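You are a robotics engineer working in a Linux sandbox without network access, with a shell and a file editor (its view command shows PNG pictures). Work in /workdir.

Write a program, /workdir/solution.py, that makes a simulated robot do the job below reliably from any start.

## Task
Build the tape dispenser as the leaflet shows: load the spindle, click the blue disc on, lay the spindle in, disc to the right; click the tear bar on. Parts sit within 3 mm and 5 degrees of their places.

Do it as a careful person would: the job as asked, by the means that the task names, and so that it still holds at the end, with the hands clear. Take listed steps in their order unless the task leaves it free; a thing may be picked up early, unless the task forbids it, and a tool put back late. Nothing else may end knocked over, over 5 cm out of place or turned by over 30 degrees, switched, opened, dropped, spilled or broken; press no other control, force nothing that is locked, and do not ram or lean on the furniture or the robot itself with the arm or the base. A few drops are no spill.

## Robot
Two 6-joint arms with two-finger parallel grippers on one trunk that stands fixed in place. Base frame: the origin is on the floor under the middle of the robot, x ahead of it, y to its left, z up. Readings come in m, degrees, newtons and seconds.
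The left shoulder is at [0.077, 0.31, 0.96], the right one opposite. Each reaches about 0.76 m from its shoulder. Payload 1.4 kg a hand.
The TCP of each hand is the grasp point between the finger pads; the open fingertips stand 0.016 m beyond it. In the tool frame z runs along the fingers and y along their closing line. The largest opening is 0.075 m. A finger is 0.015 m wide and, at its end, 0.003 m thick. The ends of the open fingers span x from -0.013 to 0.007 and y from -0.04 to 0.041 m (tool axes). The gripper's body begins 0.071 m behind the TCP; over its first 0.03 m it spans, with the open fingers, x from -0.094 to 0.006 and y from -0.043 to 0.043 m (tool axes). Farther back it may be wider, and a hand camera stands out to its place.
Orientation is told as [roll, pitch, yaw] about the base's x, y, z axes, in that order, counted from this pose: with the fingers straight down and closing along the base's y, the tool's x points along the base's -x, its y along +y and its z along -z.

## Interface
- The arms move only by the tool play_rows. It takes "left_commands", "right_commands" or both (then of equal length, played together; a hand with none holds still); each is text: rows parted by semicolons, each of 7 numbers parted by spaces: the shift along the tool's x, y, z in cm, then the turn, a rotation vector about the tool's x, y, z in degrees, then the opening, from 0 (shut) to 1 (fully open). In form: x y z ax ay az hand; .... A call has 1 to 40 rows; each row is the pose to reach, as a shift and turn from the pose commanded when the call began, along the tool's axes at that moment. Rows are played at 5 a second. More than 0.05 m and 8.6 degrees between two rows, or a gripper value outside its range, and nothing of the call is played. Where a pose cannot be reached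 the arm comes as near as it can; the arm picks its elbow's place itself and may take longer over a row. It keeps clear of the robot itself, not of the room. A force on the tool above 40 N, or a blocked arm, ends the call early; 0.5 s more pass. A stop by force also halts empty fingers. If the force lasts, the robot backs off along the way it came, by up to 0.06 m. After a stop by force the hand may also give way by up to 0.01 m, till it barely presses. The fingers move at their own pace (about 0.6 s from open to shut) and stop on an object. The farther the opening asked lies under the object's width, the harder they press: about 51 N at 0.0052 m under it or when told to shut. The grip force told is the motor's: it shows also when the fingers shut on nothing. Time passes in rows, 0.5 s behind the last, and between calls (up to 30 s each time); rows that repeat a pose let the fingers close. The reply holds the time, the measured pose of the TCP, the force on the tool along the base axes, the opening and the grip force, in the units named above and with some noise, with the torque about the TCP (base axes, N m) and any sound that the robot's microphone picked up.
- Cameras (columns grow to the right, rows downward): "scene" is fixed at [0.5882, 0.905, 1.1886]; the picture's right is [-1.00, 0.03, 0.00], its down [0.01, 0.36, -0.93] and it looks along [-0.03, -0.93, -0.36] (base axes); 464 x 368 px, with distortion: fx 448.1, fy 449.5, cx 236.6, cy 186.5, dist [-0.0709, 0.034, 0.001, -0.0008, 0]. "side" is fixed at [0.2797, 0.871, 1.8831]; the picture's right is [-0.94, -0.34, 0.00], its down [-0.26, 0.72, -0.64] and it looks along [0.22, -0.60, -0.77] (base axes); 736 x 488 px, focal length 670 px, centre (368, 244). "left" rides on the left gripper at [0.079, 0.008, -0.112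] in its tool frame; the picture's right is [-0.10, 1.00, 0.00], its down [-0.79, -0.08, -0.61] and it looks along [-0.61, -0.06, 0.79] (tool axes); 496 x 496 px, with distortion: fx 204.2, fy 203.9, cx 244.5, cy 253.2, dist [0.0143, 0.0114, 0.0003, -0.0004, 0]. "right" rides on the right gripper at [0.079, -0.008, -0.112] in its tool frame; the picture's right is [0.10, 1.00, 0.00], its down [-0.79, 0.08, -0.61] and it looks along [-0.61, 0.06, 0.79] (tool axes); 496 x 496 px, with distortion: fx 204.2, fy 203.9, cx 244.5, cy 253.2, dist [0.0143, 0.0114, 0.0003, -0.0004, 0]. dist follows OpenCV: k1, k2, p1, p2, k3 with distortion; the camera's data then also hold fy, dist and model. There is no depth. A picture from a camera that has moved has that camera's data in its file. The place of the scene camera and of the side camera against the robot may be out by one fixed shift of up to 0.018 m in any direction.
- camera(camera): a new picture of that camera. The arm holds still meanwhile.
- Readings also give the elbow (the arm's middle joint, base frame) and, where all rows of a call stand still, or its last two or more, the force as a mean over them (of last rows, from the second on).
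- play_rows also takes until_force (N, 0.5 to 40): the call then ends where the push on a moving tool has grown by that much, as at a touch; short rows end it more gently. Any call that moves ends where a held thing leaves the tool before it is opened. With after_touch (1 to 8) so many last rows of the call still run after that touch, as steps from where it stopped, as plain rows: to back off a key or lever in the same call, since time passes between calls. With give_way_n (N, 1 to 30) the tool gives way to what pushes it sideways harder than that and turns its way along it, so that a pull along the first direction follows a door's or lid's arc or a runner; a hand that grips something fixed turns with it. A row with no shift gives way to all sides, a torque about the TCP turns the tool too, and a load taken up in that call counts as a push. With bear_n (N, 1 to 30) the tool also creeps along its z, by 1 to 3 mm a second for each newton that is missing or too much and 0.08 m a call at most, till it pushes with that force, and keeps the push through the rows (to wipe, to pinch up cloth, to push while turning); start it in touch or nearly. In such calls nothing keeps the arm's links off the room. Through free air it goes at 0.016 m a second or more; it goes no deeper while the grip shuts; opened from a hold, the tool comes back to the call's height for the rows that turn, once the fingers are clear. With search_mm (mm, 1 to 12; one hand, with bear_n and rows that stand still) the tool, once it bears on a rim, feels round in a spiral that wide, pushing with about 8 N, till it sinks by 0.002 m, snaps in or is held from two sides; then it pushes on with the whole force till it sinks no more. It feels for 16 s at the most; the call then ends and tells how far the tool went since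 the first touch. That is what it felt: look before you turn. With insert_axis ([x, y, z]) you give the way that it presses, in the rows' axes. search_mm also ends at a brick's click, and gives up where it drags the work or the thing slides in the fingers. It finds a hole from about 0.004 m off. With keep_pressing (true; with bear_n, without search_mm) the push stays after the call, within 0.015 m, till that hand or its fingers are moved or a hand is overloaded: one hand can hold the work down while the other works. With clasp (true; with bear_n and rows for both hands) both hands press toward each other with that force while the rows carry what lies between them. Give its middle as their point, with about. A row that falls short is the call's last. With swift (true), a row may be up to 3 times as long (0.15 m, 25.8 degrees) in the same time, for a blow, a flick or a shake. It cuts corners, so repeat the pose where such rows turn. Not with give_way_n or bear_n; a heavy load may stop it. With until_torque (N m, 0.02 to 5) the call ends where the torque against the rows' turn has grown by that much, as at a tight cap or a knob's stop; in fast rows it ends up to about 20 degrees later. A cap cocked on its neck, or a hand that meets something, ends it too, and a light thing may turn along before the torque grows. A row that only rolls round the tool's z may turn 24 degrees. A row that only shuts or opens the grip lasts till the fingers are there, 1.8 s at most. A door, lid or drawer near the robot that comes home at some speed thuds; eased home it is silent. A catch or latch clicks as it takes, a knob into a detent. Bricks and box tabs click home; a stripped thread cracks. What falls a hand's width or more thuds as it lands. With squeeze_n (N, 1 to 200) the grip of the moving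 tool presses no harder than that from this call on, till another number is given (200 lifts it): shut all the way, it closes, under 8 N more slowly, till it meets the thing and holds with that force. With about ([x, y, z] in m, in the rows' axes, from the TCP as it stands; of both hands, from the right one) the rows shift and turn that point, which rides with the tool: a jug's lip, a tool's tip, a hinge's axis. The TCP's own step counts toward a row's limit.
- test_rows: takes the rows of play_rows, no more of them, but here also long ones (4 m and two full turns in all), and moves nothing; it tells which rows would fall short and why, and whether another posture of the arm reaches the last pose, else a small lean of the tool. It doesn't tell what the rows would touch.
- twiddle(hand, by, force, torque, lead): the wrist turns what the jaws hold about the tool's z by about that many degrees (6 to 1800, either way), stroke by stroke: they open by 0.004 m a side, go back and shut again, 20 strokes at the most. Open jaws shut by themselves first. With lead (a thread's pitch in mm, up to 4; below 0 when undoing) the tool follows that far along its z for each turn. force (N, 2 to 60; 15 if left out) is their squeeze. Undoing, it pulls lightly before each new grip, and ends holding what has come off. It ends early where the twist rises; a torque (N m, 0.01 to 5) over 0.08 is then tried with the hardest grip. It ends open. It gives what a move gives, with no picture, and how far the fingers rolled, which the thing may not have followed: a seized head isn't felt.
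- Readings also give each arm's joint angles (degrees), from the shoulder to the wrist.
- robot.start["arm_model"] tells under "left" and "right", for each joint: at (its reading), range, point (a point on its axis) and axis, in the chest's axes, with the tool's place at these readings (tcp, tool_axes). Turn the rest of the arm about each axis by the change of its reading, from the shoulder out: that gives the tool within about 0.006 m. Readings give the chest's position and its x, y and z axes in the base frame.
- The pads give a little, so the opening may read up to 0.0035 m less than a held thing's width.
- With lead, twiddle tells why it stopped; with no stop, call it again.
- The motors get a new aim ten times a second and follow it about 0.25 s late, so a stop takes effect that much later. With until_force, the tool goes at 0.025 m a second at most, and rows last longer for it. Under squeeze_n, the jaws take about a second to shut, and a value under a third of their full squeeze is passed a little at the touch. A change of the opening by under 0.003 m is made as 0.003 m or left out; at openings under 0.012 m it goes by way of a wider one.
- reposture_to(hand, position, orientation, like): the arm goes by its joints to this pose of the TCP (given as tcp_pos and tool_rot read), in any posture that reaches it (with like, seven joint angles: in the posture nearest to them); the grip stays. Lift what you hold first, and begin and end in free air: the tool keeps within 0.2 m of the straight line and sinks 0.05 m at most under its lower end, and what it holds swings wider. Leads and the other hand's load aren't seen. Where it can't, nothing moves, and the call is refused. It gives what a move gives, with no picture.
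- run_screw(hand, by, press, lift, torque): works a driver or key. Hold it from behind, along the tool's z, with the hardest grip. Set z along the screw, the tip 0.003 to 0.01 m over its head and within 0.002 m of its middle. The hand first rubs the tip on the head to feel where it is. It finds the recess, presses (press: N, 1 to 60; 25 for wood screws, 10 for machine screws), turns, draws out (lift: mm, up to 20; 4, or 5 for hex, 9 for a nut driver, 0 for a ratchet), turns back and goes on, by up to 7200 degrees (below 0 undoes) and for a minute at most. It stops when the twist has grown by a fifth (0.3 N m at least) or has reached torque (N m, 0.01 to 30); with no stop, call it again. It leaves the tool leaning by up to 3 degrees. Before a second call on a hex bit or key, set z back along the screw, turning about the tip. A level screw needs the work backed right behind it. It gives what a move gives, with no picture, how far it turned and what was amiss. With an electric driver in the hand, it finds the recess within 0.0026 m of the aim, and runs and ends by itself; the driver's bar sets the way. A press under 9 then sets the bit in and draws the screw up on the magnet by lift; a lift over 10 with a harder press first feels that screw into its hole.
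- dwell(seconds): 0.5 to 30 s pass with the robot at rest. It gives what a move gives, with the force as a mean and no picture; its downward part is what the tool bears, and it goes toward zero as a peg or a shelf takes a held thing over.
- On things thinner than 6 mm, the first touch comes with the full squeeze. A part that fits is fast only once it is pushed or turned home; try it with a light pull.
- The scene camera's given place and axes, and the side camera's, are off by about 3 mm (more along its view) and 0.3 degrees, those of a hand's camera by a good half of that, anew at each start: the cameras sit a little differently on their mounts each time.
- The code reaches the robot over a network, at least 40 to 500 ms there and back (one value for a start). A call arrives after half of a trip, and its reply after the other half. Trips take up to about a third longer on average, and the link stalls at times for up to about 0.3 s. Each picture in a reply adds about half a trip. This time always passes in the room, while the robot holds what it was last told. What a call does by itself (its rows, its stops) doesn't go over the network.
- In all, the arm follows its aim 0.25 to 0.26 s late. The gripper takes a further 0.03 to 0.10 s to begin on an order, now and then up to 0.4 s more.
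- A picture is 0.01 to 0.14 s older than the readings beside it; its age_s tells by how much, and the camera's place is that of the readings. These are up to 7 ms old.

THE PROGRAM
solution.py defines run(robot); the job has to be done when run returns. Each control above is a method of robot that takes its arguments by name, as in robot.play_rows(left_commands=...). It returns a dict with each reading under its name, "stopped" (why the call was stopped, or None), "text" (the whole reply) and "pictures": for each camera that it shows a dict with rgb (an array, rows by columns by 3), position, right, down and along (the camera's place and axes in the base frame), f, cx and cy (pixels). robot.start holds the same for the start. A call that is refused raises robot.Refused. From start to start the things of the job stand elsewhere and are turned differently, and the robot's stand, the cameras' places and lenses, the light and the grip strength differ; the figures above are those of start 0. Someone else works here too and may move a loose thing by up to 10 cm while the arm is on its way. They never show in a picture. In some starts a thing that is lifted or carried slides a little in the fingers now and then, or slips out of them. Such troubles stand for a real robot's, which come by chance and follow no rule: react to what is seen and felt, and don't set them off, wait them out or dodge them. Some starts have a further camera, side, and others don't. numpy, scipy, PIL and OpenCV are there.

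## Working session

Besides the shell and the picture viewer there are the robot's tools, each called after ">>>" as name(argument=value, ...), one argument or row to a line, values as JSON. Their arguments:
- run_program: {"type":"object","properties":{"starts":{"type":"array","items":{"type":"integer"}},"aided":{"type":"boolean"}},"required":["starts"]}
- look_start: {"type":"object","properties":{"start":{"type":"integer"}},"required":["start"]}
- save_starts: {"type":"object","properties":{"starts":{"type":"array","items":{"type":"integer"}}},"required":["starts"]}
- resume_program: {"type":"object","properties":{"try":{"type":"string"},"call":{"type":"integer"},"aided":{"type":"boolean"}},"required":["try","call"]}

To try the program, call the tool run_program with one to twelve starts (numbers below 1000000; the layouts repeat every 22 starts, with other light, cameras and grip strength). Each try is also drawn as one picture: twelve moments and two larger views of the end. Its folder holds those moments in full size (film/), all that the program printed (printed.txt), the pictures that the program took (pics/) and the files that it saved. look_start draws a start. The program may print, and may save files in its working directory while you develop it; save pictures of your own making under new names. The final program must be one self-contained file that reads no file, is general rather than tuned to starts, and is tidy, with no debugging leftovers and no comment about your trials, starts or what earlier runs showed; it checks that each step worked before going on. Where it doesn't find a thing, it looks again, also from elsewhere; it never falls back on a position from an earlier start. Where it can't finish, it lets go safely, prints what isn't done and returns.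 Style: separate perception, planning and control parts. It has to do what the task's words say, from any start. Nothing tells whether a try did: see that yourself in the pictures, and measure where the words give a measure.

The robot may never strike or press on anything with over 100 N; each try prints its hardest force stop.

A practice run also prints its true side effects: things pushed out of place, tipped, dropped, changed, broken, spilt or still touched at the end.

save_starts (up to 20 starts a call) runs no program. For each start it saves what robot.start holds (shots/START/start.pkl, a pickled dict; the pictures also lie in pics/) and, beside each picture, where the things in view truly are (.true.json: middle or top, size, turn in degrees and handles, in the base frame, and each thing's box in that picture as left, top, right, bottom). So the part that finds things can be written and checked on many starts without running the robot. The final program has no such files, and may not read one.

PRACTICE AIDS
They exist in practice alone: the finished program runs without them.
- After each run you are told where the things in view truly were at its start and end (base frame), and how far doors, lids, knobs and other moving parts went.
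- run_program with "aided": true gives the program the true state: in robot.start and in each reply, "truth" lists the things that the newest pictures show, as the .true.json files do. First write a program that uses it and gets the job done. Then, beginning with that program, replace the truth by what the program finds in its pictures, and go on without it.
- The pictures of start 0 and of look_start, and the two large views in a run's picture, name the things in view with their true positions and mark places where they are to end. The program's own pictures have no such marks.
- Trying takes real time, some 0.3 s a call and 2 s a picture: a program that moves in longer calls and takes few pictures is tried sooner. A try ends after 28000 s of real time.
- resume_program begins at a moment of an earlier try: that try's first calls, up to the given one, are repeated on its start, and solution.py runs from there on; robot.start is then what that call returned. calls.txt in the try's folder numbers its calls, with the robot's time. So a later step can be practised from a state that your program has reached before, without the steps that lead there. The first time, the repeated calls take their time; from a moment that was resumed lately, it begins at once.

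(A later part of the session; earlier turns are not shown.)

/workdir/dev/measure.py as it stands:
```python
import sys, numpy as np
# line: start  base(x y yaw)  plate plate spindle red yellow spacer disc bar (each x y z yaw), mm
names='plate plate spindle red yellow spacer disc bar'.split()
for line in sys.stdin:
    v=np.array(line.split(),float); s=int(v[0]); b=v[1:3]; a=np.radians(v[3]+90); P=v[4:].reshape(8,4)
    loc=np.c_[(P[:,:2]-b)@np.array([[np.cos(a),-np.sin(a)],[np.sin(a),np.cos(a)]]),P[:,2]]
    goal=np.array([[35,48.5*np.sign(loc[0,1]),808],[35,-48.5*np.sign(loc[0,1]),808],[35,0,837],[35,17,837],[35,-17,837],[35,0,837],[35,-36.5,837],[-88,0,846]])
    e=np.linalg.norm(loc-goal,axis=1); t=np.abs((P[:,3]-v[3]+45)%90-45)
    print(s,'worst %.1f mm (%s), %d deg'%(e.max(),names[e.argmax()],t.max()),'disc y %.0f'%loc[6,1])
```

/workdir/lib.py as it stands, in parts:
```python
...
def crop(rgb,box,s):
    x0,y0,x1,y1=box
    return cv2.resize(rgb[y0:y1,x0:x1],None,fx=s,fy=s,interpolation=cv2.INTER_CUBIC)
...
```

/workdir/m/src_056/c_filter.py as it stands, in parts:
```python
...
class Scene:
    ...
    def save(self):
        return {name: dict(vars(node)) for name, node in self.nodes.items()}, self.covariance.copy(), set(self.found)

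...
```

```bash
cd /workdir && python dev/measure.py <<'E'
312 545 21 -93 577 -30 808 -93 583 68 808 -93 580 18 837 177 581 36 837 177 579 2 837 -3 580 19 837 177 578 -18 837 177 457 26 846 87
313 460 -32 108 411 3 808 -72 442 -90 808 -71 427 -42 837 18 432 -58 837 18 421 -26 837 -162 427 -42 837 18 415 -7 837 18 543 -4 846 109
314 543 -48 -96 572 -100 808 -96 583 -3 808 -96 578 -52 837 174 579 -35 837 -6 576 -69 837 174 578 -52 837 174 574 -89 837 174 455 -40 846 84
315 484 -54 -94 515 -105 808 -94 523 -7 808 -94 519 -57 837 176 521 -40 837 176 518 -74 837 -4 519 -57 837 176 517 -94 837 176 396 -48 846 -94
316 555 -135 90 520 -184 808 -90 520 -86 808 -90 520 -134 837 0 520 -151 837 0 520 -117 837 0 520 -134 837 0 520 -97 837 0 643 -135 846 -90
317 501 2 -89 537 -46 808 -89 535 52 808 -89 536 2 837 1 536 19 837 -179 537 -15 837 -179 536 2 837 -179 537 -35 837 -179 413 1 846 90
318 440 -30 -90 475 -79 808 -90 475 18 808 -90 475 -30 837 0 476 -12 837 0 475 -47 837 180 475 -29 837 180 475 -66 837 180 352 -30 846 90
319 469 -90 -86 507 -137 808 -86 500 -39 808 -86 504 -89 837 -176 502 -72 837 4 504 -106 837 -176 504 -89 837 -176 506 -126 837 -176 381 -96 846 -85
320 474 25 78 449 80 808 -102 429 -16 808 -102 439 33 837 -11 436 16 837 -11 443 50 837 -11 439 33 837 -11 447 69 837 -11 560 7 846 -102
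321 528 22 -109 547 -35 808 -109 577 57 808 -109 562 10 837 162 567 27 837 162 557 -5 837 -18 562 11 837 162 551 -24 837 162 445 50 846 -108
322 452 -24 -83 493 -68 808 -83 481 29 808 -83 487 -21 838 -173 485 -3 837 -173 489 -37 837 7 487 -20 837 -173 492 -57 837 7 365 -35 846 -83
323 457 -67 95 418 -22 808 -85 426 -119 808 -85 422 -69 837 5 423 -87 837 5 421 -53 837 5 422 -70 837 5 419 -33 837 -175 544 -59 846 -84
E
grep -n -i "force\|stop" runs/059_start323/calls.txt | head -5 | cut -c1-200; ls runs/059_start323/film | tr '\n' ' '; python - <<'E'
from PIL import Image, ImageDraw
import glob
ims=[]
for s in range(312,324):
    f=sorted(glob.glob(f'runs/059_start{s}/pics/*.png'))[-1]; im=Image.open(f).convert('RGB').crop((68,20,428,320)); ImageDraw.Draw(im).text((4,4),str(s),fill='yellow'); ims.append(im)
W=Image.new('RGB',(360*4,300*3))
for i,im in enumerate(ims): W.paste(im,(360*(i%4),300*(i//4)))
W.save('v/end059.png')
E
```

```text
312 worst 1.2 mm (spindle), 0 deg disc y -37
313 worst 1.2 mm (disc), 1 deg disc y -38
314 worst 1.3 mm (bar), 0 deg disc y -38
315 worst 1.3 mm (disc), 0 deg disc y -38
316 worst 1.5 mm (disc), 0 deg disc y -38
317 worst 1.2 mm (disc), 1 deg disc y -38
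318 worst 1.4 mm (red), 0 deg disc y -36
319 worst 2.1 mm (disc), 1 deg disc y -38
320 worst 1.1 mm (yellow), 1 deg disc y -37
321 worst 1.8 mm (disc), 1 deg disc y -36
322 worst 1.6 mm (spindle), 0 deg disc y -38
323 worst 1.1 mm (spindle), 1 deg disc y -37
00_0s.png 01_34s.png 02_80s.png 03_102s.png 04_128s.png 05_166s.png 06_238s.png 07_304s.png 08_383s.png 09_475s.png 10_659s.png 11_750s.png 
```

View /workdir/v/end059.png

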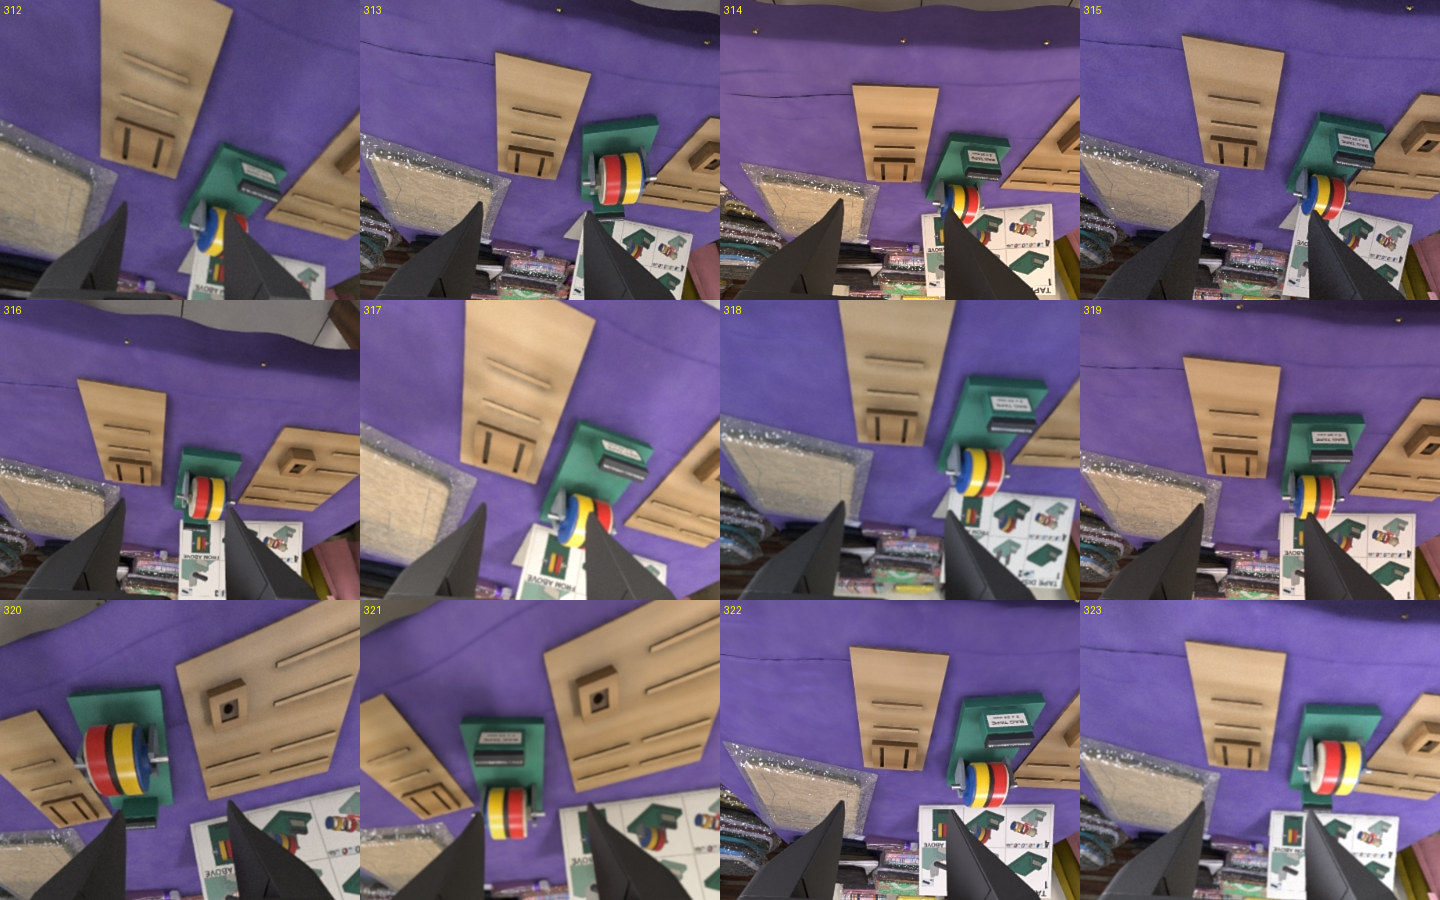

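View /workdir/runs/059_start323/film.png

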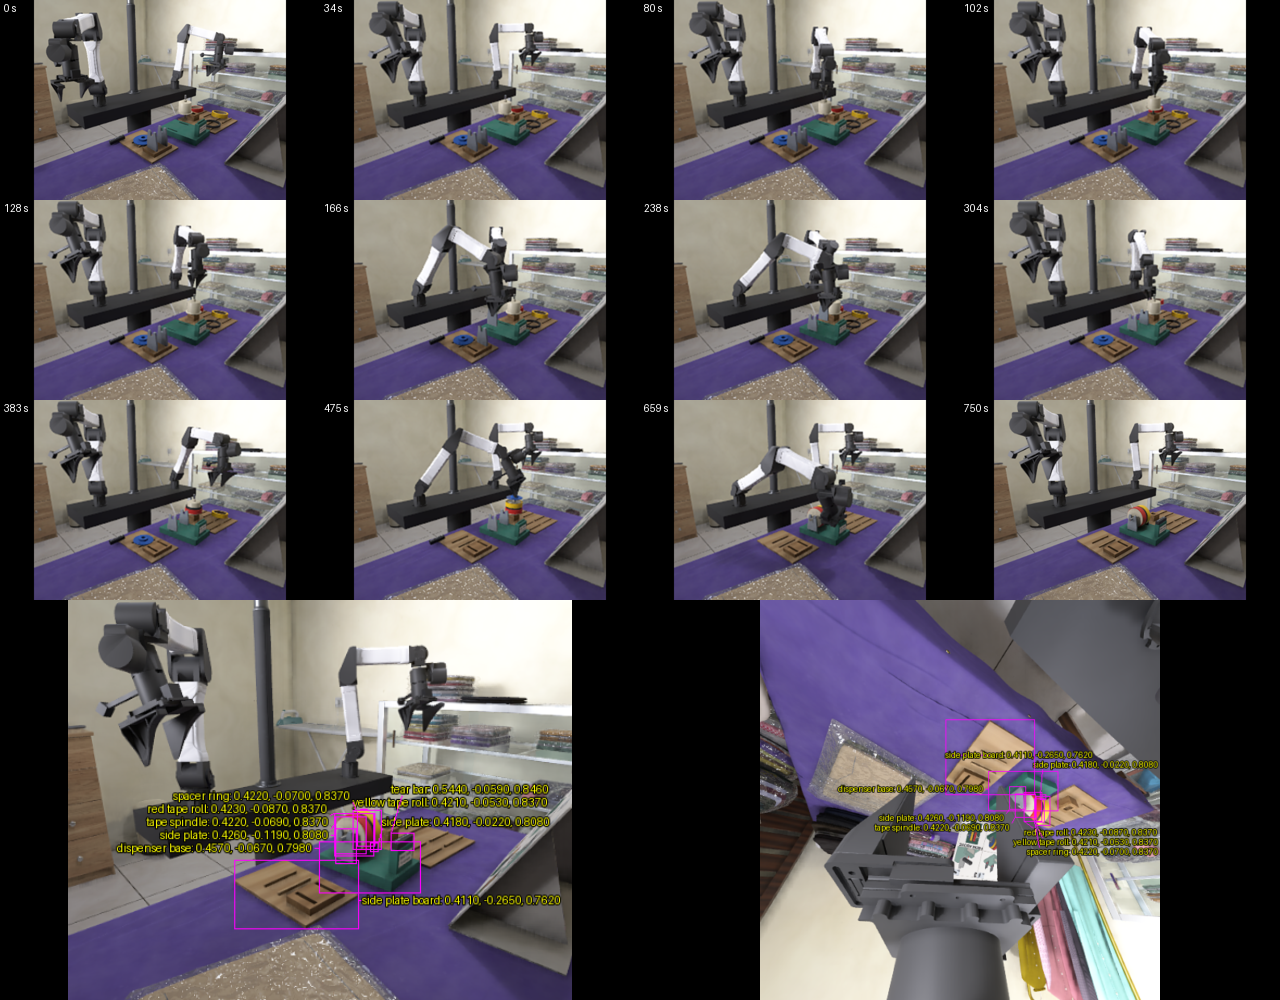

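```bash
cd /workdir && cmp solution.py runs/059_start323/solution.py && echo "same as tested" && grep -n "^import\|^from\|^def run" solution.py && grep -c "truth\|pickle\|open(" solution.py
```

```text
same as tested
8:from collections import Counter, deque, namedtuple
9:from contextlib import contextmanager, suppress
10:from functools import lru_cache
11:from itertools import product
13:import cv2
14:import numpy as np
15:from scipy.spatial import ConvexHull, KDTree
16:from scipy.spatial.transform import Rotation
2216:def run(robot):
0
```

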